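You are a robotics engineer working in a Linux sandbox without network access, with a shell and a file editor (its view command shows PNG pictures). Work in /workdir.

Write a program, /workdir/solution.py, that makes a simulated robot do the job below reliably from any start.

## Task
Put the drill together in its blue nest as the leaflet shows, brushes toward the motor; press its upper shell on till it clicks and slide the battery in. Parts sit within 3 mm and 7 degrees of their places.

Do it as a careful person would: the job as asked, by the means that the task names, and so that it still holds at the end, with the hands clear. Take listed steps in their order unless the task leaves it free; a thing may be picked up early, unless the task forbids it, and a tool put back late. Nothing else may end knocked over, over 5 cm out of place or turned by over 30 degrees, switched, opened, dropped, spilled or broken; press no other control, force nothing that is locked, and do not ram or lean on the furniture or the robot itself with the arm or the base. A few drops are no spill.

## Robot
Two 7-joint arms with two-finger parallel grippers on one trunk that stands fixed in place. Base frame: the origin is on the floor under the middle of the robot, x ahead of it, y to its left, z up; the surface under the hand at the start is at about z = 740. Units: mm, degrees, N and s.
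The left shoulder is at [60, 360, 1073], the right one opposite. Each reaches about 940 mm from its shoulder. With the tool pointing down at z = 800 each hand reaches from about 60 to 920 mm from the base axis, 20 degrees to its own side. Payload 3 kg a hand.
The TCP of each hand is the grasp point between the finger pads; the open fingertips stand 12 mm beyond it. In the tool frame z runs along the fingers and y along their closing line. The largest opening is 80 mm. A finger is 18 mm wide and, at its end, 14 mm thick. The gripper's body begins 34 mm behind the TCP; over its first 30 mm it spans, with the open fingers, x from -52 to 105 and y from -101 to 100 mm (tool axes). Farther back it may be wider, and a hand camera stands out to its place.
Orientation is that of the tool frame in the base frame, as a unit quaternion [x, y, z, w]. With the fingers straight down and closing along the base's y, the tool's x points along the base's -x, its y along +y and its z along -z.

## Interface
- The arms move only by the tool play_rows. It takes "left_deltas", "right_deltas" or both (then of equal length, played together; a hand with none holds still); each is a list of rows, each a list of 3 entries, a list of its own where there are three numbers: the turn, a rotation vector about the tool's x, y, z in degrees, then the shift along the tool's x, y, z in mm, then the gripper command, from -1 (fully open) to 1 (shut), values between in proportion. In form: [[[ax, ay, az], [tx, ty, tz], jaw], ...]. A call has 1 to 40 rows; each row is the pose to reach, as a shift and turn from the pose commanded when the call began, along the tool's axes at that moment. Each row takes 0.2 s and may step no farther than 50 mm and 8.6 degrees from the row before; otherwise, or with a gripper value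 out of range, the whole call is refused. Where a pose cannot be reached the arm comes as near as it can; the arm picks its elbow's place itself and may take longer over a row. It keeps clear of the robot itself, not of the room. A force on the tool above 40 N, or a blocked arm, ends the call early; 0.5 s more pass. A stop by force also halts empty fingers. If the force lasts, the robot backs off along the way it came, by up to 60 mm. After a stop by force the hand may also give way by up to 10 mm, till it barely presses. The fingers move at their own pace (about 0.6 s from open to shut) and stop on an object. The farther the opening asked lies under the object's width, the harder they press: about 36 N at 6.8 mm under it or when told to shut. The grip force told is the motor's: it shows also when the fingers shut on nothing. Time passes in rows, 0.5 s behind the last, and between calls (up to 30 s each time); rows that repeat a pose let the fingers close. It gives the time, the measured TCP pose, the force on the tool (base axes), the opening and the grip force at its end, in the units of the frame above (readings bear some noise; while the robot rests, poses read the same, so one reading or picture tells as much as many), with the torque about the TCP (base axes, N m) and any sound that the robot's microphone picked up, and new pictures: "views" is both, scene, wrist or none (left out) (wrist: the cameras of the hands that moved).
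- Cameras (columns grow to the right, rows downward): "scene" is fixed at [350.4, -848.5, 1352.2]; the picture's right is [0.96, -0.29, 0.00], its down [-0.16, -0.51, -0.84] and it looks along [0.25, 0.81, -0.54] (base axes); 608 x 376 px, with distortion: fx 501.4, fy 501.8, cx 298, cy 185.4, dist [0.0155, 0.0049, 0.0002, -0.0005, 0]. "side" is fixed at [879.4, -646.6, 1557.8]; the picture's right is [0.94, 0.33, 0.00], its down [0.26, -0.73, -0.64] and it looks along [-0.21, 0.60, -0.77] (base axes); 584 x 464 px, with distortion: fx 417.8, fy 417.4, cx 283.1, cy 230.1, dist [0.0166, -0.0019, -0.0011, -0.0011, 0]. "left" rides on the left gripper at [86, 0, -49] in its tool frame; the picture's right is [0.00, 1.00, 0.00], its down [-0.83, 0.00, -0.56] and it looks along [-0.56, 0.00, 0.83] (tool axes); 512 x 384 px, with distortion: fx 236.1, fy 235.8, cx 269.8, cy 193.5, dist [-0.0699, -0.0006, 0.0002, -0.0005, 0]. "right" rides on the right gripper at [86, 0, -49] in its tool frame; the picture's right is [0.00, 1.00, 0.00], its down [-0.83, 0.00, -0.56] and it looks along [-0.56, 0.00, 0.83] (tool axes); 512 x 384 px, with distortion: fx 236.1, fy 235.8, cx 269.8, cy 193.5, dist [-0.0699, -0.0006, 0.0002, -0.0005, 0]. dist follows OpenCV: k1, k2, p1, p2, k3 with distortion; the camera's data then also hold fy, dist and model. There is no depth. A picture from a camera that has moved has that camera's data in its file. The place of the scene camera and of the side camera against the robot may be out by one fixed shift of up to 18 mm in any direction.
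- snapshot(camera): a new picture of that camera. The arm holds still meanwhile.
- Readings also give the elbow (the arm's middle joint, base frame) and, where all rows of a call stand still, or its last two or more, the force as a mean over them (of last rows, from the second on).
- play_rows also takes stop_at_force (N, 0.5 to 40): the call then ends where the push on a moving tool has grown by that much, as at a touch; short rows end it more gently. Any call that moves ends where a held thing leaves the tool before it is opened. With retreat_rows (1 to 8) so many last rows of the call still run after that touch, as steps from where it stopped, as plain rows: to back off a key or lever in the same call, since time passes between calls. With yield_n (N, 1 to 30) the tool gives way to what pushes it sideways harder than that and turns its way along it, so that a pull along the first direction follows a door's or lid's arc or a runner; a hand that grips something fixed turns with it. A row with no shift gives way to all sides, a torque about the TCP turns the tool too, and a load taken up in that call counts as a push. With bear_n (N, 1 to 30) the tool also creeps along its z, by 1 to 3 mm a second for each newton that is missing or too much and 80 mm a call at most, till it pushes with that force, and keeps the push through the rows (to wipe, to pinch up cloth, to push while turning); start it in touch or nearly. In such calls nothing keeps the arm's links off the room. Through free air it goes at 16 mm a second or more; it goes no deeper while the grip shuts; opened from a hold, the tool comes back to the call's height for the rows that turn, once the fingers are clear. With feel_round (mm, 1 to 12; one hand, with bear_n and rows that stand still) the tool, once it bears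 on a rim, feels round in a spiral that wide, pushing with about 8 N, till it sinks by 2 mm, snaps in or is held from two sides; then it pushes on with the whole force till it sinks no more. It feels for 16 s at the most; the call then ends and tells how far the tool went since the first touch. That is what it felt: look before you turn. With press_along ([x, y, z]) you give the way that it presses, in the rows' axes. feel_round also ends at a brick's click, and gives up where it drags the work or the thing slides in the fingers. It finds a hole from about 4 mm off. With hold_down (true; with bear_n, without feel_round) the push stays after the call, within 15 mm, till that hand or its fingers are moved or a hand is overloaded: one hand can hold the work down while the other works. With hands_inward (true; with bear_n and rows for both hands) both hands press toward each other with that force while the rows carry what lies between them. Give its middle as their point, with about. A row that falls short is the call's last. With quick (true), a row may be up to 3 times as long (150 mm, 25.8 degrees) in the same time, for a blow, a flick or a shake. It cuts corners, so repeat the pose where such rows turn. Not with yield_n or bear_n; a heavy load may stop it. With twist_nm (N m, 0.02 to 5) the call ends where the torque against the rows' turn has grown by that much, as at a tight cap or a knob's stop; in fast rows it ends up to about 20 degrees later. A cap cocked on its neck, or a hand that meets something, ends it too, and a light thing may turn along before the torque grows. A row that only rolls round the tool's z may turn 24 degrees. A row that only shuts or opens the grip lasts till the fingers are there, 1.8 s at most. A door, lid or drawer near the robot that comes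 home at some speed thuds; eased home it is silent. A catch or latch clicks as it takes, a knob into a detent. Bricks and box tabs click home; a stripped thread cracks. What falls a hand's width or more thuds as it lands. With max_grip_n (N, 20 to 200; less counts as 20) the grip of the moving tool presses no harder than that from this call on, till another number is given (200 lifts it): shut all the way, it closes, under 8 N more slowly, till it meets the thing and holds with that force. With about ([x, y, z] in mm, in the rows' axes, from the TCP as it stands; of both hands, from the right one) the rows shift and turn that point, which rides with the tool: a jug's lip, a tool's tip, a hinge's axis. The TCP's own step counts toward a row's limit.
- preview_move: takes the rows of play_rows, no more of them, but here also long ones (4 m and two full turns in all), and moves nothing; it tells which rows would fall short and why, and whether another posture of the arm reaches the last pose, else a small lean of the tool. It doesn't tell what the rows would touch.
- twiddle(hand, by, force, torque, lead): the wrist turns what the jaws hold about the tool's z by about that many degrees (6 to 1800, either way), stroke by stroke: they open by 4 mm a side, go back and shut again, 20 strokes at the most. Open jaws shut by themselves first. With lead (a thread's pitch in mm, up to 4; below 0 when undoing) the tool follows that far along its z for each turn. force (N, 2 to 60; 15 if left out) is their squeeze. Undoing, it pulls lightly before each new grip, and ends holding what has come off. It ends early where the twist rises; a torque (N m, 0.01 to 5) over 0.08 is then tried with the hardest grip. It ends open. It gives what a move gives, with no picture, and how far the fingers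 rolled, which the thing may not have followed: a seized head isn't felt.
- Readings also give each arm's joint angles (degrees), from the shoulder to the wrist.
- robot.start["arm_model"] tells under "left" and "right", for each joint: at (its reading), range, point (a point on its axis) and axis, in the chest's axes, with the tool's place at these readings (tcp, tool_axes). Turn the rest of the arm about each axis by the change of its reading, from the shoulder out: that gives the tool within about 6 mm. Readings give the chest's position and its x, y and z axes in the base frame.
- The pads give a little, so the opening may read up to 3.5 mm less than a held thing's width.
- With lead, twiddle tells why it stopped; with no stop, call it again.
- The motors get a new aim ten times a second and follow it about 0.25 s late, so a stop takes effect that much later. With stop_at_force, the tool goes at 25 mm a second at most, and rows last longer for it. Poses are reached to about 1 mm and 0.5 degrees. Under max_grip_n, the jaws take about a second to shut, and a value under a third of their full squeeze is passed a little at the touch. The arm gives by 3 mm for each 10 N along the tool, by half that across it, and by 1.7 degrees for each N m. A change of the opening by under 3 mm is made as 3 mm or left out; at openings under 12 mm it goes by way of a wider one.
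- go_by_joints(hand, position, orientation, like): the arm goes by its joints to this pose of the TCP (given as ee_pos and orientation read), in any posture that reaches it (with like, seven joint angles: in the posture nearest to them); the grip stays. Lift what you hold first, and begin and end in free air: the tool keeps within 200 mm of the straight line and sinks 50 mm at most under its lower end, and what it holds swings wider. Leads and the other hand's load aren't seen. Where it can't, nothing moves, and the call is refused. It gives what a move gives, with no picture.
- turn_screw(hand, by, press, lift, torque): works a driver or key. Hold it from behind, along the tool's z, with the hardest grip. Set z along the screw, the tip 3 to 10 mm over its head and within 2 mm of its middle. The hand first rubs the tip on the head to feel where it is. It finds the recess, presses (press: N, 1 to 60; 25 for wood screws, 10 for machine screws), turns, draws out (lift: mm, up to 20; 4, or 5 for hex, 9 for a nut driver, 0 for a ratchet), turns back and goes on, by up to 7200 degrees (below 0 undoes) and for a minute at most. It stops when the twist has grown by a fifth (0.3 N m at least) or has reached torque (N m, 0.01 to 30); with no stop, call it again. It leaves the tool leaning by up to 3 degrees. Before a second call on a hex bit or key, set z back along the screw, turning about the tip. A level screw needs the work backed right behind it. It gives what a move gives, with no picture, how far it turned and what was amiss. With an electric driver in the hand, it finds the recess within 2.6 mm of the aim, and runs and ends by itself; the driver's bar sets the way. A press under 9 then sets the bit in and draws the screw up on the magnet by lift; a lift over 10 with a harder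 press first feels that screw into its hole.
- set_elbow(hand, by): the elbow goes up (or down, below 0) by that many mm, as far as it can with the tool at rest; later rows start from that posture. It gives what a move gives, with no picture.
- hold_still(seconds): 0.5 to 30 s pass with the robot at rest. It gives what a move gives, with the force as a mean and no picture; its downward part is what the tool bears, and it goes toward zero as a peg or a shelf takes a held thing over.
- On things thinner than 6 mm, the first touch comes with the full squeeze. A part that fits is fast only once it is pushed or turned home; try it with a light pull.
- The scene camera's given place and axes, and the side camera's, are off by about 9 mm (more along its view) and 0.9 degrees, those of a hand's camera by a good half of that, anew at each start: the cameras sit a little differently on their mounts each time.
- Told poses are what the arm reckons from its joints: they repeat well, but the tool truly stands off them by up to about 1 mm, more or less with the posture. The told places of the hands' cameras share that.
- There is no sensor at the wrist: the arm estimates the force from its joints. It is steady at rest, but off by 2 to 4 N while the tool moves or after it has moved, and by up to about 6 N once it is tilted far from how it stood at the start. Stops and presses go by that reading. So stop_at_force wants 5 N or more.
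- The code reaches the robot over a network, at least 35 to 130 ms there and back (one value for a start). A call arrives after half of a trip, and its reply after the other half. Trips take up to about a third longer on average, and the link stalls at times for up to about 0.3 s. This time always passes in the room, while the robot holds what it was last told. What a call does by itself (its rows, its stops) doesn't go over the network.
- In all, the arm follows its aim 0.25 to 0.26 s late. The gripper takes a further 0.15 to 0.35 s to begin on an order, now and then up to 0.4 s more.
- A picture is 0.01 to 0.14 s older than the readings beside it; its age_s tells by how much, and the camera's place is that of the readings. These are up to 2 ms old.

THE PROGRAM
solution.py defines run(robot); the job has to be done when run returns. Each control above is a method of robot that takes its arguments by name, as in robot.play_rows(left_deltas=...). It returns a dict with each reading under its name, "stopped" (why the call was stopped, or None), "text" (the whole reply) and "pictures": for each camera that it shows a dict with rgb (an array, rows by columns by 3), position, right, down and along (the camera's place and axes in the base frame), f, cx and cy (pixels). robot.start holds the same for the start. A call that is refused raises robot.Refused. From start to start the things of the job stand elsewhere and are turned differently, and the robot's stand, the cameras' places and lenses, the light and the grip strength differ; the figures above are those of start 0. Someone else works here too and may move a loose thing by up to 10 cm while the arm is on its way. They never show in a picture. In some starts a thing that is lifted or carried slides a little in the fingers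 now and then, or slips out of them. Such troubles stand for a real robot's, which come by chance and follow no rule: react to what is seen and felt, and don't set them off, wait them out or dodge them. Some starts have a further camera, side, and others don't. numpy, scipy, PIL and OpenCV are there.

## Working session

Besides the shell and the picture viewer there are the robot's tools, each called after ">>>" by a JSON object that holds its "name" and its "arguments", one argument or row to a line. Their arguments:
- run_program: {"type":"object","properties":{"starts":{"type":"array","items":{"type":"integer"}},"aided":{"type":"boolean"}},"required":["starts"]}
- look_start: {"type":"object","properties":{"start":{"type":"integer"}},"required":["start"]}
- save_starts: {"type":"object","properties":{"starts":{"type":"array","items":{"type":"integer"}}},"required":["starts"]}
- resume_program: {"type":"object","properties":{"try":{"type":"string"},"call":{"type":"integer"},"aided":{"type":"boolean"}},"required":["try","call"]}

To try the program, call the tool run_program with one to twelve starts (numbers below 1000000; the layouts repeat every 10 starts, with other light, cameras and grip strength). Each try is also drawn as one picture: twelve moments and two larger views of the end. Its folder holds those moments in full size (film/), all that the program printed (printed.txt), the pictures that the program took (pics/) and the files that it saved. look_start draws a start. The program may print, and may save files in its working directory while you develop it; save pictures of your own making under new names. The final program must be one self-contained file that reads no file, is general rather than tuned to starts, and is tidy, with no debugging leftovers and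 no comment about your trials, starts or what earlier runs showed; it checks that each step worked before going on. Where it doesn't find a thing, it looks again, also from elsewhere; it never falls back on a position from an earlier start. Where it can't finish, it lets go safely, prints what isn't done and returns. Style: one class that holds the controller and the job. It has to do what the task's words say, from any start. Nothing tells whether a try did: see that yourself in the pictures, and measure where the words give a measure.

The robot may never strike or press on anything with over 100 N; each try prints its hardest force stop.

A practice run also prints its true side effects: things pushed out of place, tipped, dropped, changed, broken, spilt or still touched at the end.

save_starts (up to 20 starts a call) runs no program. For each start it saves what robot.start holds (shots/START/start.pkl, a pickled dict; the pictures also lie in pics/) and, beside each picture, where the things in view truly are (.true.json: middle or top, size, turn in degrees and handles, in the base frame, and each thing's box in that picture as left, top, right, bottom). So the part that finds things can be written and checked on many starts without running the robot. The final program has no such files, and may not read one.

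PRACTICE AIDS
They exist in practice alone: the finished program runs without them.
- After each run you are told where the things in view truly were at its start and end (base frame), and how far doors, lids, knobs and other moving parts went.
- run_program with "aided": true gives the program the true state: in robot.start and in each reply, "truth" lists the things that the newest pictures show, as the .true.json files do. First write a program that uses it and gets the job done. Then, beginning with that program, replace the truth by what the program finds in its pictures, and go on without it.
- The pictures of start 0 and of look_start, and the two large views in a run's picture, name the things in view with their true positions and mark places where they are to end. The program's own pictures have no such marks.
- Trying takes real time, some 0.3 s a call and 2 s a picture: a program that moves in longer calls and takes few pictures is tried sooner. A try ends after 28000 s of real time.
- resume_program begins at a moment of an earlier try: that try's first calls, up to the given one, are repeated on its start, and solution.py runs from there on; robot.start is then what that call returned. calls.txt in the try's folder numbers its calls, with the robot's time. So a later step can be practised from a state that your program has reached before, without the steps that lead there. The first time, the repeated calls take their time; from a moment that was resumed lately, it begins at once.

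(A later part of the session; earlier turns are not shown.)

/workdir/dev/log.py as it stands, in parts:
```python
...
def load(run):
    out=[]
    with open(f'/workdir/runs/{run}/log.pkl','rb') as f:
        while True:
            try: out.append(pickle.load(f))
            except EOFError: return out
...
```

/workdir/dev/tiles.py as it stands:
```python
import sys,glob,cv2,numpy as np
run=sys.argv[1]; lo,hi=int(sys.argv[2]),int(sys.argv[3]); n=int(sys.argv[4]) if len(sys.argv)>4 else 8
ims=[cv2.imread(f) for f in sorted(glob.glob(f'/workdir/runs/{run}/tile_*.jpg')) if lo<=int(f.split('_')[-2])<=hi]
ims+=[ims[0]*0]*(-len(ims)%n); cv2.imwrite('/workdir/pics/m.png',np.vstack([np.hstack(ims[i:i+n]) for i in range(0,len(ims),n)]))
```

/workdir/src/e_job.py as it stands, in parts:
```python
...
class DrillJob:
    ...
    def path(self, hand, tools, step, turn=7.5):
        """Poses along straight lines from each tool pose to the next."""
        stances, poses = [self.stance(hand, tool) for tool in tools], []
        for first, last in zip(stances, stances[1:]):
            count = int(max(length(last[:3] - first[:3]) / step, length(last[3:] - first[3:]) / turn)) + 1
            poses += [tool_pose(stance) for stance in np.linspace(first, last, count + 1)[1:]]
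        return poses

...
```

```bash
cd /workdir; for s in 4 5 6 7 8 9; do echo == $s; grep -h 'TILT\|JUDGE\|SLID\|HEARD\|left the tool' runs/024_start$s/trace.txt | grep -v 'JUDGE.*capaci.*trigger' | cut -c1-260 | sed 's/yellow reversing //; s/belt //' | awk '/TILT/{printf "%s %s:%s(%d) ", $1,$3,$4,$6; next} {print "\n" $0}' | grep -v '^$'; echo; done
```

```text
== 4
#56   fit in hand SLID support 0.82 spread [0.09 0.00 0.08 0.26 0.24 0.45] delta [-0.03 0.02 1.64 0.04 0.09 -0.05]
#106 lever:1(247) #115 lever:4(261) #116 lever:5(262) #117 lever:4(264) #133 lever:5(293) 
#169   . l [644.9 -74.3 831.1] miss [-34.6 96.4 0.9 -0.1 0.2 30.1] F [0.2 1.0 0.1] gap 0.0 28.8  stopped in row 14 (left hand): the held thing left the tool

== 5
#117 lever:1(256) #124 lever:4(266) #126 lever:3(269) #194 clip:1(401) #203 lever:4(418) #203 clip:4(418) #205 clip:2(421) #246 lever:5(508) #248 lever:6(511) #248 clip:4(511) #330 clip:6(674) 
JUDGE gear un [0.3 -0.7 -0.0] y1 t0 | motor [0.2 -0.0 -0.0] y1 t0 | brush h [-0.7 -0.7 -0.1] y-0 t0 | brush h [0.4 -0.5 -0.1] y-0 t0 | dust fi [0.4 -0.2 -0.0] y-0 t0 | speed s [0.3 -0.6 0.1] y-0 t0 | work li [0.1 -0.0 0.1] y-0 t0 | reversi [-0.9 -0.4 -0.9] y-0
#369   . r [615.0 -101.1 783.7] miss [-0.3 -0.3 -14.9 -0.1 0.1 -0.1] F [-1.8 -1.8 1.5] gap 49.6 28.9 {'stop_at_force': 28} stopped in row 19 (right hand): touch HEARD snap
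JUDGE gear un [0.4 -0.6 0.0] y1 t0 | motor [0.2 -0.1 0.0] y1 t0 | brush h [-0.7 0.3 -0.1] y-0 t0 | brush h [0.4 -0.5 -0.1] y-0 t0 | dust fi [0.5 -0.2 0.0] y-0 t0 | speed s [0.4 -0.6 0.1] y-0 t0 | work li [0.2 0.1 0.1] y-0 t0 | reversi [-0.8 -0.4 -0.9] y-0 t6 |
JUDGE gear un [0.4 -0.6 0.0] y1 t0 | motor [0.3 -0.1 0.0] y1 t0 | brush h [-0.6 0.2 -0.1] y-0 t0 | brush h [0.5 0.4 -0.1] y-0 t0 | dust fi [0.5 0.7 0.0] y-0 t0 | speed s [0.5 -0.6 0.1] y-0 t0 | work li [0.2 1.1 0.1] y-0 t0 | reversi [-0.8 0.6 -0.9] y-0 t6 | be

== 6
#138 lever:5(336) #140 lever:3(339) #191 clip:5(432) #193 clip:1(435) #216 lever:4(481) #216 clip:2(481) #217 lever:6(483) #217 clip:3(483) #218 clip:2(485) #258 clip:3(559) 
JUDGE gear un [0.9 -0.2 0.0] y0 t0 | motor [0.7 0.1 0.0] y-1 t0 | brush h [0.9 -1.2 -0.1] y0 t0 | brush h [0.9 -0.4 -0.1] y-1 t0 | dust fi [1.0 -0.8 0.0] y-1 t0 | speed s [0.7 -0.9 0.1] y0 t0 | work li [0.9 0.7 0.1] y-1 t0 | reversi [0.0 0.5 -0.9] y0 t6 | belt
#345   . r [615.4 -101.8 784.1] miss [1.1 -2.1 -18.3 -0.2 0.2 -0.1] F [-2.6 -2.2 1.9] gap 49.3 37.7 {'stop_at_force': 28} stopped in row 18 (right hand): touch HEARD snap
JUDGE gear un [0.9 0.7 0.0] y0 t0 | motor [0.7 0.1 0.0] y-1 t0 | brush h [0.8 -0.2 -0.1] y0 t0 | brush h [-0.1 0.6 -0.1] y0 t0 | dust fi [1.0 0.3 0.0] y-1 t0 | speed s [0.6 0.1 0.1] y0 t0 | work li [0.9 1.6 0.1] y-1 t0 | reversi [-0.0 0.5 -0.9] y0 t6 | cl
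JUDGE gear un [-0.1 -0.2 0.0] y0 t0 | motor [0.7 0.1 0.0] y0 t0 | brush h [0.8 -0.2 -0.1] y0 t0 | brush h [-0.1 -0.4 -0.1] y0 t0 | dust fi [1.0 -0.7 0.0] y-1 t0 | speed s [0.7 -0.9 0.1] y0 t0 | work li [0.9 0.7 0.1] y0 t0 | reversi [0.0 0.5 -0.9] y0 t6 | 

== 7
#140 lever:5(337) #142 lever:3(339) #161 lever:2(378) #162 lever:3(379) #193 clip:1(441) #203 clip:4(458) #205 clip:2(462) #239 lever:4(528) #239 clip:3(528) #241 lever:7(531) #241 clip:5(531) #242 lever:6(533) #242 clip:4(533) #264 clip:5(574) #303 lever:7(652) #324 clip:1(698) #325 clip:5(700) 
JUDGE gear un [-0.9 0.0 0.0] y0 t0 | motor [0.9 1.0 0.0] y-1 t0 | brush h [1.1 0.6 -0.1] y0 t0 | brush h [0.1 0.4 -0.1] y0 t0 | dust fi [0.2 0.0 0.0] y0 t0 | speed s [-0.0 0.2 0.1] y0 t0 | work li [-0.0 0.8 0.1] y0 t0 | reversi [0.1 -0.4 -0.9] y0 t7 | cl 
#361 clip:4(794) 
#362   . r [615.0 -3.2 784.1] miss [-0.3 0.2 -17.2 0.1 0.4 -0.2] F [-2.9 -0.7 -1.1] gap 49.3 39.9 {'stop_at_force': 28} stopped in row 17 (right hand): touch HEARD snap
JUDGE gear un [-0.9 -0.9 0.0] y-0 t0 | motor [1.0 0.0 0.0] y-0 t0 | brush h [0.1 -0.4 -0.0] y-0 t0 | brush h [0.1 -0.6 -0.0] y-0 t0 | dust fi [0.2 -1.0 0.0] y-0 t0 | speed s [0.0 -0.8 0.1] y-0 t0 | work li [0.0 -0.2 0.1] y-0 t0 | reversi [0.1 -0.4 -0.9] y-0 t7
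JUDGE gear un [-0.9 -0.9 0.0] y-0 t0 | motor [1.0 0.0 0.0] y-0 t0 | brush h [0.1 -0.4 -0.1] y-0 t0 | brush h [0.1 -0.6 -0.1] y-0 t0 | dust fi [0.2 -1.0 0.0] y-0 t0 | speed s [0.0 -0.8 0.1] y-0 t0 | work li [0.0 -0.2 0.1] y-0 t0 | reversi [0.1 -0.4 -0.9] y-0 t7

== 8
#116 lever:5(272) #118 lever:2(274) #137 lever:3(314) #164 clip:1(370) #171 clip:0(386) #172 clip:5(387) #174 clip:1(390) #194 lever:4(429) #194 clip:2(429) #195 lever:5(431) #195 clip:6(431) 
#205   . l [795.4 200.8 832.1] miss [258.1 99.8 -0.1 -0.2 -0.0 -45.4] F [0.0 0.4 1.3] gap 20.5 0.1  stopped in row 4 (left hand): the held thing left the tool

== 9
#97   fit in hand SLID support 0.92 spread [0.00 0.05 0.06 0.16 0.23 0.32] delta [-0.15 0.01 3.16 -0.12 0.35 0.23]
#122 lever:5(275) 
#158   fit in hand SLID support 0.51 spread [0.00 0.10 0.11 0.27 0.29 0.46] delta [0.04 -0.26 9.41 -0.01 -0.08 0.14]
#177 clip:1(366) #188 lever:6(382) #188 clip:5(382) #190 clip:3(385) 
#214   . r [513.7 -57.5 833.3] miss [22.0 184.9 -1.3 -0.4 0.2 1.8] F [-0.1 0.2 0.5] gap 0.0 33.2  stopped in row 5 (right hand): the held thing left the tool
#241 clip:5(499) 
JUDGE gear un [0.1 -0.7 0.0] y0 t0 | motor [1.0 -0.3 0.0] y0 t107 | brush h [-0.6 -0.0 -0.1] y0 t0 | brush h [-0.1 -0.2 -0.1] y0 t0 | dust fi [0.2 0.0 0.0] y0 t0 | speed s [-0.5 -1.1 0.1] y0 t0 | work li [-0.4 0.7 0.1] y0 t0 | reversi [-0.6 -0.2 -0.9] y0 t6 | 
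#387   . r [616.0 -101.6 784.7] miss [-0.5 -0.2 -17.8 -0.0 0.3 0.2] F [-0.2 2.6 0.1] gap 49.3 42.6 {'stop_at_force': 28} stopped in row 17 (right hand): touch HEARD snap
JUDGE gear un [0.1 -0.7 0.0] y0 t0 | motor [1.0 -0.3 0.0] y0 t108 | brush h [0.4 -0.0 -0.1] y0 t0 | brush h [-0.1 -0.2 -0.1] y0 t0 | dust fi [0.2 0.0 0.0] y0 t0 | speed s [-0.5 -1.1 0.1] y-1 t0 | work li [-0.4 0.7 0.1] y0 t0 | reversi [-0.6 -0.2 -0.9] y0 t6 | 
JUDGE gear un [0.1 0.3 0.0] y0 t0 | motor [-0.1 0.7 0.0] y0 t108 | brush h [-0.7 0.0 -0.1] y0 t0 | brush h [-0.1 -0.2 -0.1] y0 t0 | dust fi [0.2 0.1 0.0] y0 t0 | speed s [-0.6 -0.1 0.1] y-1 t0 | work li [-0.5 0.6 0.1] y0 t0 | reversi [-0.6 0.8 -0.9] y0 t6 | be
```

```bash
cd /workdir && tail -n 52 runs/024_start4/trace.txt | cut -c1-200
```

```text
#234   . r [707.1 -503.0 900.4] miss [-0.0 -1.0 -0.4 0.1 -0.1 0.2] F [0.0 -1.0 -0.2] gap 79.9 0.0  
#235   . r [836.4 -503.1 900.7] miss [0.7 -1.1 -0.7 0.1 -0.1 0.2] F [0.9 -1.6 -0.1] gap 79.9 0.0  
#236   . r [836.4 -503.2 900.5] miss [0.7 -1.2 -0.5 0.1 -0.1 0.2] F [0.8 -1.5 -0.2] gap 79.9 0.1  
#237   . r [809.3 -633.0 901.1] miss [0.2 -1.0 -1.1 0.1 -0.1 0.2] F [0.8 0.2 -1.2] gap 79.9 0.2  
#237 found belt clip [0.0 0.0 -1.0] ('[759 -592 750]', 99, 0.22)
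#237 found belt clip [1.0 0.0 0.3] ('[772 -605 758]', -178, 0.21)
#237 found belt clip [-0.0 1.0 -0.0] ('[761 -585 746]', 80, 0.19)
#237 found belt clip [-0.0 -1.0 0.0] ('[781 -582 746]', 119, 0.22)
#237 found belt clip [-0.0 -1.0 0.0] ('[781 -582 746]', 119, 0.22)
#237 found belt clip [0.0 -0.0 1.0] ('[758 -593 750]', -82, 0.21)
#238   . r [809.4 -633.0 901.2] miss [0.1 -1.0 -1.2 0.1 -0.1 0.2] F [0.8 0.2 -1.3] gap 79.9 0.1  
#239   . r [758.1 -593.0 835.8] miss [-0.9 -1.2 -0.8 -0.1 0.1 0.1] F [1.5 0.0 1.4] gap 79.9 0.1  
#240   . r [758.0 -593.1 835.7] miss [-1.0 -1.3 -0.7 -0.1 0.1 -0.0] F [1.3 0.2 1.4] gap 79.9 0.1  
#241   . r [758.8 -593.1 835.3] miss [0.7 -1.1 -0.3 0.3 0.2 0.3] F [0.0 0.8 0.1] gap 79.9 0.1  
#242   . r [758.9 -593.1 835.4] miss [0.6 -1.1 -0.4 0.3 0.2 0.4] F [0.1 0.6 0.2] gap 79.9 0.1  
#243   . r [758.8 -592.9 835.2] miss [0.8 0.8 -0.2 -0.2 -0.1 0.4] F [0.5 -0.6 0.4] gap 79.9 0.0  
#243 found belt clip [0.0 0.0 -1.0] ('[767 -572 750]', -133, 0.21)
#243 found belt clip [1.0 0.0 0.3] ('[760 -579 759]', -135, 0.15)
#243 found belt clip [-0.0 1.0 -0.0] ('[774 -584 746]', -4, 0.19)
#243 found belt clip [-0.0 -1.0 0.0] ('[766 -580 746]', -151, 0.17)
#243 found belt clip [-0.0 -1.0 0.0] ('[766 -580 746]', -151, 0.17)
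#243 found belt clip [0.0 -0.0 1.0] ('[758 -581 750]', 29, 0.17)
#244 PLAN belt clip right cost 28 at [760 -579 763 47 0 0] w 12 25 25  cpu 171 t 561
#245   . r [801.4 -536.7 832.4] miss [0.9 -0.5 -0.4 0.1 0.0 0.0] F [-0.7 -1.0 -1.3] gap 24.8 0.1  
#245   recognise belt clip [0.13] newest 0.13
Setback: the belt clip is not where it was.
#246   . r [801.4 -536.8 832.4] miss [0.9 -0.6 -0.4 0.1 0.0 0.0] F [-0.6 -0.8 -1.1] gap 24.8 0.1  
#247   . r [706.6 -643.2 900.7] miss [0.7 -1.0 -0.7 0.0 0.1 0.2] F [1.0 0.5 0.5] gap 79.6 0.0  
#248   . r [706.6 -643.1 900.6] miss [0.7 -0.9 -0.6 0.0 0.1 0.2] F [1.0 0.3 0.5] gap 79.6 0.1  
#249   . r [706.9 -502.9 900.4] miss [0.4 -0.7 -0.4 -0.0 0.1 0.2] F [0.6 -0.8 0.4] gap 79.6 0.0  
#250   . r [706.9 -503.0 900.5] miss [0.4 -0.8 -0.5 -0.0 0.1 0.2] F [0.9 -0.7 0.4] gap 79.6 0.0  
#251   . r [837.6 -502.9 900.4] miss [-0.3 -0.7 -0.4 0.0 0.1 0.2] F [-0.4 0.7 0.0] gap 79.6 0.0  
#252   . r [837.5 -503.1 900.4] miss [-0.2 -0.9 -0.4 0.0 0.1 0.2] F [-0.3 0.6 -0.1] gap 79.6 0.1  
#253   . r [809.3 -633.0 900.3] miss [0.4 -0.8 -0.3 0.0 0.1 0.2] F [1.6 0.6 -0.9] gap 79.6 0.1  
#253 found belt clip [0.0 0.0 -1.0] ('[758 -592 750]', 103, 0.23)
#253 found belt clip [1.0 0.0 0.3] ('[771 -605 758]', -179, 0.2)
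#253 found belt clip [-0.0 1.0 -0.0] ('[763 -580 746]', 55, 0.19)
#253 found belt clip [-0.0 -1.0 0.0] ('[759 -591 746]', 74, 0.23)
#253 found belt clip [-0.0 -1.0 0.0] ('[759 -591 746]', 74, 0.23)
#253 found belt clip [0.0 -0.0 1.0] ('[769 -606 750]', 18, 0.23)
#254   . r [809.4 -633.2 901.0] miss [0.3 -1.0 -1.0 0.0 0.1 0.2] F [1.4 0.5 0.0] gap 79.6 0.0  
#255   . r [757.3 -593.4 835.9] miss [-0.9 -1.3 -0.9 -0.2 -0.1 0.1] F [0.2 -0.6 0.0] gap 79.6 0.1  
#256   . r [757.3 -593.4 835.8] miss [-0.9 -1.3 -0.8 -0.2 -0.1 0.0] F [0.3 -0.6 0.1] gap 79.6 0.0  
#257   . r [757.7 -593.5 835.5] miss [1.1 -0.9 -0.5 0.2 -0.2 0.1] F [0.2 -0.7 0.3] gap 79.6 0.1  
#258   . r [757.8 -593.5 835.5] miss [1.1 -1.0 -0.5 0.2 -0.2 0.3] F [0.2 -0.7 0.3] gap 79.6 0.0  
#259   . r [757.8 -593.7 835.4] miss [0.9 1.3 -0.4 -0.1 0.3 0.1] F [0.7 0.2 -0.1] gap 79.6 0.2  
#259 found belt clip [0.0 0.0 -1.0] ('[759 -580 750]', 40, 0.17)
#259 found belt clip [1.0 0.0 0.3] ('[759 -579 759]', -137, 0.16)
#259 found belt clip [-0.0 1.0 -0.0] ('[765 -579 746]', 43, 0.18)
#259 found belt clip [-0.0 -1.0 0.0] ('[768 -576 746]', -172, 0.21)
#259 found belt clip [-0.0 -1.0 0.0] ('[768 -576 746]', -172, 0.21)
#259 found belt clip [0.0 -0.0 1.0] ('[765 -575 749]', -138, 0.18)
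```

```bash
cd /workdir && awk -F'[# ]' '($2>=160 && $2<=234) || /Setb/' runs/024_start4/trace.txt | grep -v 'gap 79\|gap 80' | cut -c1-130 | head -70; echo; awk -F'[# ]' '($2>=196 && $2<=262)' runs/024_start8/trace.txt | grep -v 'gap 79\|gap 80' | cut -c1-150
```

```text
#160   . r [558.9 -200.3 1020.1] miss [1.1 -0.3 -0.1 0.0 0.1 -0.1] F [1.1 0.0 0.1] gap 23.8 0.2  
#161 note parked right [2.20 10.40 0.80 74.20 -0.30 95.50 2.90] None
#162 PLAN belt clip left cost 11 at [687 207 764 -106 -0 0] w 12 25 25  cpu 103 t 341
#163   . l [671.7 150.0 831.4] miss [1.3 0.1 0.6 -0.2 0.1 -0.2] F [0.1 1.3 0.7] gap 25.2 0.1  
#163   recognise belt clip [0.21] newest 0.21
#164   . l [686.9 207.6 781.6] miss [1.5 -0.7 1.5 -0.1 0.1 -0.1] F [1.9 0.2 1.6] gap 25.2 0.0  
#164   recognise belt clip [0.37] newest 0.5
#165   . l [687.8 207.4 763.9] miss [1.5 0.3 0.2 -0.2 0.1 -0.1] F [0.8 0.6 0.2] gap 25.2 0.1 {'stop_at_force': 7} 
#165   recognise belt clip [0.41] newest 0.5
#165   fit before grip support 0.54 spread [0.12 0.03 0.13 0.09 0.10 0.12] delta [-1.35 -0.09 -0.46 0.28 -0.11 -0.35]
#166   . l [687.2 206.6 763.8] miss [1.5 -0.0 0.6 -0.2 0.1 -0.1] F [1.2 0.8 0.3] gap 25.2 0.0  
#167   . l [687.2 206.6 763.8] miss [1.5 -0.0 0.6 -0.2 0.1 -0.1] F [1.3 0.8 0.4] gap 10.9 37.1  
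#168   . l [686.9 206.9 778.8] miss [1.7 -0.4 0.6 -0.1 0.1 -0.1] F [1.0 0.1 -2.1] gap 10.9 36.6  
#169   . l [644.9 -74.3 831.1] miss [-34.6 96.4 0.9 -0.1 0.2 30.1] F [0.2 1.0 0.1] gap 0.0 28.8  stopped in row 14 (left hand): th
Setback: the belt clip slipped out of the fingers.
#170   . r [660.2 -330.1 1279.8] miss [-0.5 0.3 0.5 0.0 -0.0 -0.1] F [1.0 -0.5 0.4] gap 23.8 0.1  
#171   . l [559.5 200.0 1020.1] miss [0.5 0.0 -0.1 -0.0 -0.2 -0.0] F [1.7 -0.4 -0.7] gap 0.0 28.7  
#172 note parked left [9.90 10.50 -8.20 74.30 1.30 95.40 2.30] None
#179 found belt clip [0.0 0.0 -1.0] ('[763 48 750]', -106, 0.02)
#179 found belt clip [1.0 0.0 0.3] ('[758 36 759]', -1, 0.01)
#179 found belt clip [-0.0 1.0 -0.0] ('[764 45 746]', -104, 0.07)
#179 found belt clip [-0.0 -1.0 0.0] ('[759 35 746]', 49, 0.04)
#179 found belt clip [-0.0 -1.0 0.0] ('[759 35 746]', 49, 0.04)
#179 found belt clip [0.0 -0.0 1.0] ('[759 43 751]', -101, 0.01)
#192   . l [659.9 329.8 1279.9] miss [0.0 -0.6 -0.3 -0.0 -0.0 -0.0] F [1.6 0.7 -0.8] gap 0.0 28.9  
#194 note parked right [1.50 10.30 1.50 74.40 -0.20 95.20 2.90] None
#205 found belt clip [0.0 0.0 -1.0] ('[663 -555 750]', -17, 0.12)
#205 found belt clip [1.0 0.0 0.3] ('[671 -558 758]', 151, 0.1)
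#205 found belt clip [-0.0 1.0 -0.0] ('[656 -561 746]', 56, 0.17)
#205 found belt clip [-0.0 -1.0 0.0] ('[657 -559 746]', -15, 0.16)
#205 found belt clip [-0.0 -1.0 0.0] ('[657 -559 746]', -15, 0.16)
#205 found belt clip [0.0 -0.0 1.0] ('[656 -559 750]', -142, 0.15)
#208 note parked left [2.20 10.20 0.80 74.50 -0.20 95.20 2.80] None
#213 found belt clip [0.0 0.0 -1.0] ('[654 -559 750]', -128, 0.07)
#213 found belt clip [1.0 0.0 0.3] ('[651 -563 758]', -146, 0.06)
#213 found belt clip [-0.0 1.0 -0.0] ('[657 -563 746]', -130, 0.12)
#213 found belt clip [-0.0 -1.0 0.0] ('[651 -561 746]', -122, 0.09)
#213 found belt clip [-0.0 -1.0 0.0] ('[651 -561 746]', -122, 0.09)
#213 found belt clip [0.0 -0.0 1.0] ('[651 -560 750]', -120, 0.1)
Setback: the belt clip is not to be found.
#221 found belt clip [0.0 0.0 -1.0] ('[760 -590 750]', 80, 0.26)
#221 found belt clip [1.0 0.0 0.3] ('[757 -584 759]', -111, 0.22)
#221 found belt clip [-0.0 1.0 -0.0] ('[761 -594 746]', 123, 0.23)
#221 found belt clip [-0.0 -1.0 0.0] ('[768 -590 746]', -101, 0.28)
#221 found belt clip [-0.0 -1.0 0.0] ('[768 -590 746]', -101, 0.28)
#221 found belt clip [0.0 -0.0 1.0] ('[757 -594 750]', -55, 0.26)
#227 found belt clip [0.0 0.0 -1.0] ('[767 -572 750]', -131, 0.21)
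#227 found belt clip [1.0 0.0 0.3] ('[760 -578 759]', -137, 0.16)
#227 found belt clip [-0.0 1.0 -0.0] ('[771 -575 746]', -141, 0.19)
#227 found belt clip [-0.0 -1.0 0.0] ('[762 -575 746]', -148, 0.2)
#227 found belt clip [-0.0 -1.0 0.0] ('[762 -575 746]', -148, 0.2)
#227 found belt clip [0.0 -0.0 1.0] ('[754 -585 750]', -70, 0.17)
#228 PLAN belt clip right cost 22 at [760 -579 763 49 0 0] w 12 25 25  cpu 159 t 521
#229   . r [799.8 -535.8 832.7] miss [1.2 -0.7 -0.7 -0.2 0.1 -0.1] F [-0.5 0.6 0.8] gap 25.2 0.0  
#229   recognise belt clip [0.15] newest 0.15
Setback: the belt clip is not where it was.
#230   . r [799.8 -535.7 832.7] miss [1.1 -0.6 -0.7 -0.2 0.1 -0.1] F [-0.4 0.8 0.7] gap 25.2 0.0  
Setback: the belt clip is not where it was.

#196   . l [699.8 -93.2 809.3] miss [2.0 1.0 1.7 -0.2 0.2 -0.2] F [0.8 -1.3 -0.6] gap 49.4 0.0  
#197   . l [699.7 -113.8 829.9] miss [1.4 0.7 2.1 -0.2 0.3 -0.2] F [-0.3 -1.5 1.1] gap 49.4 0.0  
#197   fit seated motor support 0.47 spread [0.08 0.32 0.05 1.02 0.10 0.11] delta [-1.30 0.64 1.02 -1.76 -1.31 -0.91]
#198 PLAN gear unit left cost 7 at [810 239 763 -37 0 -0] w 40 53 53  cpu 110 t 435
#199   . l [842.9 216.2 832.1] miss [0.2 1.7 -0.1 -0.3 -0.0 0.0] F [-0.2 -1.0 2.2] gap 52.6 0.2  
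#199   recognise gear unit [0.47] newest 0.47
#200   . l [811.2 240.3 802.7] miss [0.3 1.8 0.4 -0.3 -0.0 0.3] F [-1.8 -1.9 1.3] gap 52.6 0.0  
#200   recognise gear unit [0.41] newest 0.36
#201   . l [811.3 240.5 763.4] miss [0.3 2.1 -0.2 -0.3 -0.0 0.2] F [-0.4 -1.7 2.1] gap 52.6 0.1 {'stop_at_force': 7} 
#201   recognise gear unit [0.33] newest 0.19
#201   fit before grip support 0.43 spread [0.08 0.05 0.07 0.10 0.07 0.05] delta [0.13 -1.99 -0.30 0.26 0.16 -0.07]
#202   . l [810.6 239.5 763.1] miss [0.2 2.2 0.3 -0.3 -0.0 0.2] F [-0.3 -1.3 1.9] gap 52.6 0.1  
#203   . l [810.6 239.4 763.2] miss [0.1 2.1 0.2 -0.3 -0.0 0.2] F [0.5 -1.6 1.4] gap 40.9 38.2  
#204   . l [809.9 239.2 777.6] miss [0.5 1.6 0.8 -0.1 0.1 0.2] F [0.5 -2.3 -4.4] gap 40.9 38.3  
#205   . l [795.4 200.8 832.1] miss [258.1 99.8 -0.1 -0.2 -0.0 -45.4] F [0.0 0.4 1.3] gap 20.5 0.1  stopped in row 4 (left hand): the held thing left 
#206   . r [659.9 -329.6 1280.3] miss [0.2 1.2 0.1 0.1 0.0 -0.1] F [0.4 1.2 0.7] gap 25.0 0.1  
#207   . l [559.2 200.5 1019.8] miss [0.8 0.5 0.2 0.0 -0.0 0.0] F [1.0 -2.4 -0.1] gap 0.0 29.3  
#208 note parked left [2.70 10.40 0.20 74.20 0.00 95.40 2.80] None
#215 found gear unit [0.0 0.0 -1.0] ('[821 237 761]', -34, 0.3)
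#221 found gear unit [0.0 0.0 -1.0] ('[823 238 761]', -34, 0.11)
#234   . l [659.9 329.9 1280.1] miss [0.1 -0.5 0.2 0.0 0.1 0.0] F [-0.3 -2.5 1.5] gap 0.0 29.4  
#236 note parked right [4.70 10.40 -2.30 74.20 0.70 95.40 2.40] None
#247 found gear unit [0.0 0.0 -1.0] ('[821 236 761]', -35, 0.38)
#250 note parked left [-0.10 10.20 3.40 74.60 -0.50 95.00 3.10] None
#255 found gear unit [0.0 0.0 -1.0] ('[823 238 761]', -34, 0.11)
```

```bash
cd /workdir && python3 - <<'E'
import sys; sys.path.insert(0,'dev'); import log,cv2,numpy as np
ims=[]
for run,lo,name in (('024_start4',169,'clip'),('024_start8',205,'gear')):
    L=log.load(run); k=0
    for e in L:
        if e[0]>lo and e[3]['pictures'] and k<3:
            for h in e[3]['pictures']:
                ims.append(log.pic(e[3],h)['rgb'][:300,:,::-1].copy()); cv2.putText(ims[-1],str(e[0]),(5,20),0,.6,(0,0,255),2); k+=1
                print(e[0],[t for t in e[3]['truth'] if name in t['name']])
cv2.imwrite('pics/m.png',np.vstack([np.hstack(ims[:3]),np.hstack(ims[3:])]))
E
```

```text
173 [{'name': 'belt clip', 'centre': [659.0, -43.0, 757.0], 'size': [40.0, 12.0, 21.0], 'yaw': 149.0, 'tilt': 0, 'foot_top_z': [746.0, 767.0]}]
175 [{'name': 'belt clip', 'centre': [659.0, -43.0, 757.0], 'size': [40.0, 12.0, 21.0], 'yaw': 149.0, 'tilt': 0, 'foot_top_z': [746.0, 767.0]}]
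177 [{'name': 'belt clip', 'centre': [659.0, -43.0, 757.0], 'size': [40.0, 12.0, 21.0], 'yaw': 149.0, 'tilt': 0, 'foot_top_z': [746.0, 767.0]}]
209 [{'name': 'gear unit with chuck', 'centre': [821.0, 236.0, 761.0], 'size': [124.0, 41.0, 41.0], 'yaw': -34.0, 'tilt': 8, 'foot_top_z': [738.0, 784.0]}]
211 [{'name': 'gear unit with chuck', 'centre': [821.0, 236.0, 761.0], 'size': [124.0, 41.0, 41.0], 'yaw': -34.0, 'tilt': 8, 'foot_top_z': [738.0, 784.0]}]
213 [{'name': 'gear unit with chuck', 'centre': [821.0, 236.0, 761.0], 'size': [124.0, 41.0, 41.0], 'yaw': -34.0, 'tilt': 8, 'foot_top_z': [738.0, 784.0]}]
```

View /workdir/pics/m.png

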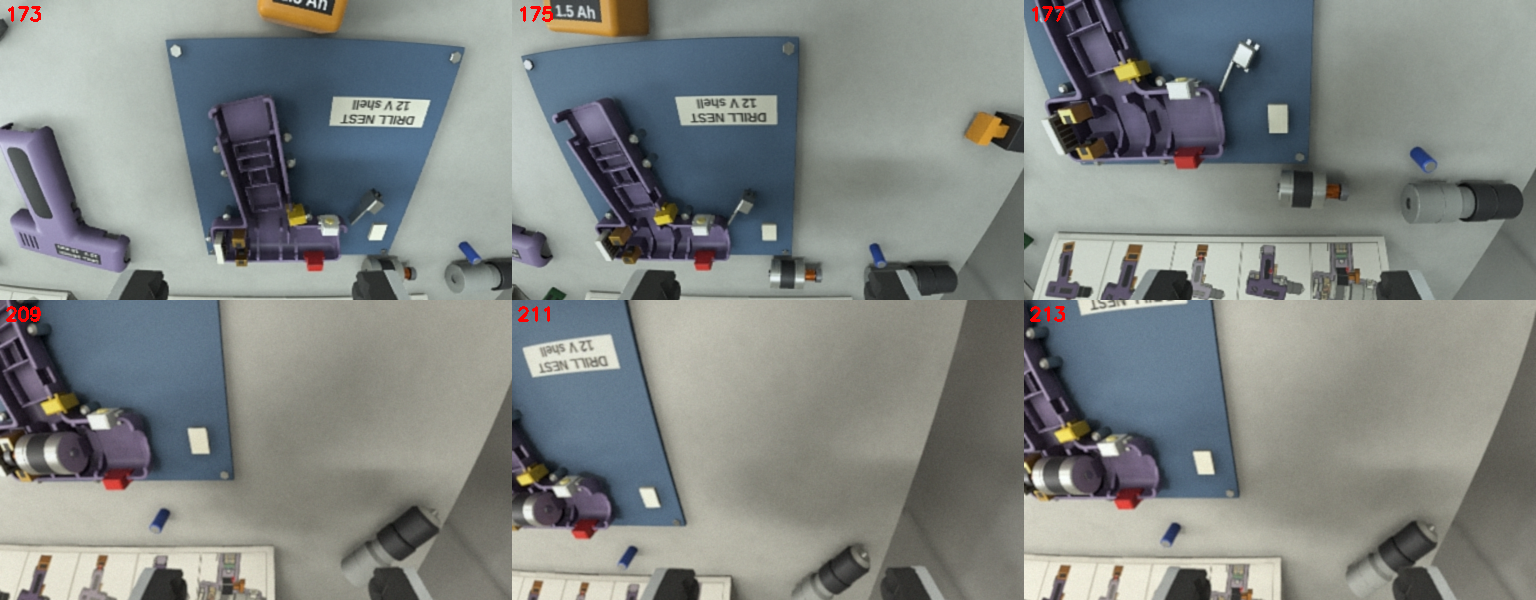

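```bash
cd /workdir && grep -n 'above\|40 N\|force on' runs/024_start7/trace.txt | grep -v touch | cut -c1-260; python3 - <<'E'
import sys; sys.path.insert(0,'dev'); import log
for e in log.load('024_start7'):
    s=e[3].get('stopped')
    if s and 'as much as was asked' not in s: print(e[0],s[:200])
for e in log.load('024_start7'):
    if '40' in str(e[3].get('stopped')) or e[0] in (362,): print(e[0],e[3]['text'][:500])
E
awk -F'[# ]' '($2>=150 && $2<=168)' runs/024_start9/trace.txt | grep -v recog| cut -c1-170; for s in 5 6 7 9; do grep 'seated reversing' runs/024_start$s/trace.txt | cut -c1-4,88-140 | tr '\n' ' '; echo; done; python3 dev/tiles.py 024_start9 93 170 8
```

```text
507:#324   . l [621.5 -3.1 783.3] miss [1.0 0.1 -1.4 -0.0 -0.0 -0.0] F [0.6 -0.2 1.4] gap 20.0 0.1  stopped in row 1 (left hand): the force on the tool passed its limit at 40 N (the readings are from after the stop)
324 stopped in row 1 (left hand): the force on the tool passed its limit at 40 N (the readings are from after the stop); the commanded pose is now the measured one
324 time: 698.5
left_ee_pos: [621.5, -3.1, 783.3]
left_orientation: [0.996, 0.088, 0.0, 0.0]
left_ft_force: [0.6, -0.2, 1.4]
left_mean force: [-2.23, 3.3, 2.68]
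left_torque: [-0.06, 0.07, 0.14]
left_finger_gap: 20.0
left_grasp_force: 0.1
left_joint angles: [6.5, 49.6, 29.7, 96.3, -33.4, 43.2, -117.6]
left_elbow: [341.1, 287.0, 1223.1]
right_ee_pos: [660.0, -330.1, 1280.0]
right_orientation: [0.002, 1.0, 0.002, 0.0]
right_ft_force: [-0.4, 1.0, -2.4]
right_mean force: [-0.38, 0.93, -2.8]
right_torque:
362 time: 798.0
left_ee_pos: [659.8, 330.1, 1280.0]
left_orientation: [0.001, 1.0, 0.001, 0.001]
left_ft_force: [-0.4, -1.3, -1.0]
left_torque: [0.13, -0.06, -0.26]
left_finger_gap: 38.9
left_grasp_force: 0.0
left_joint angles: [9.1, 10.3, -7.3, 74.5, 1.2, 95.2, 2.0]
left_elbow: [197.0, 348.8, 1368.9]
right_ee_pos: [615.0, -3.2, 784.1]
right_orientation: [0.996, 0.089, 0.003, -0.001]
right_ft_force: [-2.9, -0.7, -1.1]
right_torque: [0.13, -0.15, 0.09]
right_finger_gap: 49.3
right_grasp_force: 39.9
r
#150   . r [560.9 -197.9 1020.7] miss [-0.9 2.1 -0.7 -0.3 -0.3 0.0] F [0.3 -0.5 -0.9] gap 23.7 0.0  
#151 note parked right [6.10 10.20 -3.80 74.70 0.70 94.90 2.40] None
#152 PLAN speed slide left cost 7 at [759 58 764 -72 0 0] w 11 24 24  cpu 108 t 323
#153   . l [778.0 0.8 832.3] miss [-0.0 0.0 -0.3 -0.1 -0.3 0.3] F [0.9 -1.0 0.4] gap 25.0 0.1  
#154   . l [759.0 57.8 783.1] miss [-0.1 0.4 -0.0 -0.1 -0.1 0.2] F [-0.8 0.0 3.8] gap 25.0 0.2  
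#155   . l [759.3 57.6 764.2] miss [-0.4 0.4 -0.1 -0.2 -0.1 0.2] F [-0.4 -1.9 2.9] gap 25.0 0.0 {'stop_at_force': 7} 
#155   fit before grip support 0.65 spread [0.12 0.05 0.13 0.10 0.10 0.28] delta [0.42 -0.38 -0.16 0.28 0.11 0.12]
#156   . l [759.3 57.6 764.3] miss [-0.4 0.4 -0.2 -0.2 -0.1 0.2] F [-0.3 -1.7 3.1] gap 9.9 42.3  
#157   . l [759.2 57.6 779.5] miss [-0.4 0.3 -0.4 -0.1 -0.1 0.2] F [1.5 -1.3 -0.3] gap 9.9 43.5  
#158   . l [725.5 -80.8 831.6] miss [-0.5 -0.5 0.4 -0.2 -0.1 0.2] F [0.1 0.0 1.1] gap 9.9 42.6  
#158   fit in hand SLID support 0.51 spread [0.00 0.10 0.11 0.27 0.29 0.46] delta [0.04 -0.26 9.41 -0.01 -0.08 0.14]
#158   fit shell support 0.46 spread [0.12 0.07 0.14 0.07 0.09 0.05] delta [0.83 0.09 0.22 0.00 0.00 -0.46]
#159   . l [725.8 -41.8 832.6] miss [-0.4 -0.0 -0.6 -0.3 -0.0 0.2] F [0.1 -2.5 2.1] gap 9.9 42.7  
#160   . l [725.8 -41.9 811.5] miss [-0.5 -0.0 -0.0 -0.4 0.1 0.2] F [-0.5 -0.5 3.0] gap 9.9 42.7  
#160   fit in hand support 0.36 spread [0.00 0.10 0.14 0.27 0.30 0.46] delta [0.03 -0.04 0.03 0.07 -0.05 0.06]
#160   fit shell support 0.38 spread [0.10 0.06 0.11 0.05 0.07 0.04] delta [-0.08 -0.06 -0.27 0.00 0.00 0.04]
#161   . l [725.9 -42.0 808.5] miss [-0.7 0.1 -0.3 -0.4 0.1 0.2] F [-0.9 -1.5 2.9] gap 9.9 42.6  
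#162   . l [725.9 -42.0 808.5] miss [-1.2 0.4 -0.7 -0.3 -0.0 0.2] F [-0.7 -1.7 2.9] gap 9.9 43.6  
#163   . l [725.5 -40.2 807.7] miss [0.0 0.3 -0.3 -0.3 -0.0 0.2] F [0.1 -2.5 2.7] gap 9.9 42.8  
#164   . l [724.7 -41.2 807.4] miss [-0.2 -0.6 -0.4 -0.4 0.1 0.2] F [0.6 -1.9 2.7] gap 9.9 43.1  
#165   . l [726.2 -40.9 806.5] miss [0.2 0.4 0.1 -0.3 -0.0 0.2] F [-0.2 -2.4 3.0] gap 9.9 43.3  
#166   . l [725.3 -41.8 806.5] miss [-0.5 -0.1 -0.3 -0.4 0.1 0.2] F [0.3 -1.9 2.6] gap 9.9 42.8  
#167   . l [725.4 -41.7 806.6] miss [-0.7 -0.2 -0.8 -0.3 -0.0 0.2] F [0.6 -1.7 2.6] gap 9.9 43.1  
#167 note over [0.44 -0.16 14.17 0.32 -0.00 -0.24]
#168   . l [726.2 -41.1 790.1] miss [-0.1 0.6 0.0 -0.3 -0.0 0.2] F [0.0 -0.5 2.9] gap 9.9 42.9 {'stop_at_force': 9} 
#168 note down speed slide [-0.15 0.64 -2.33 0.32 -0.00 -0.24]
#128elta [0.71 -0.94 -0.28 -5.05 2.23 -0.96] #355elta [0.46 -1.27 1.76 -8.30 0.15 0.06] #383elta [-0.79 0.29 0.68 -4.93 3.18 0.05] 
#142elta [-0.21 -0.36 -0.01 -4.83 -0.24 0.89] #330elta [0.71 -1.28 1.89 -9.67 -0.53 0.02] #357elta [0.49 0.79 -0.29 -3.14 2.39 1.11] 
#144elta [0.77 0.61 1.06 -0.62 -0.36 0.88] #351elta [-0.15 -1.20 1.27 -8.12 -0.79 -0.09] #374elta [0.34 0.08 0.29 -4.00 -1.37 2.52] 
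#126elta [0.25 -0.18 0.42 3.53 1.40 0.91] #374elta [0.48 -1.15 1.23 -8.85 0.36 0.29] #401elta [0.81 0.09 0.27 -4.17 0.95 1.57] 
```

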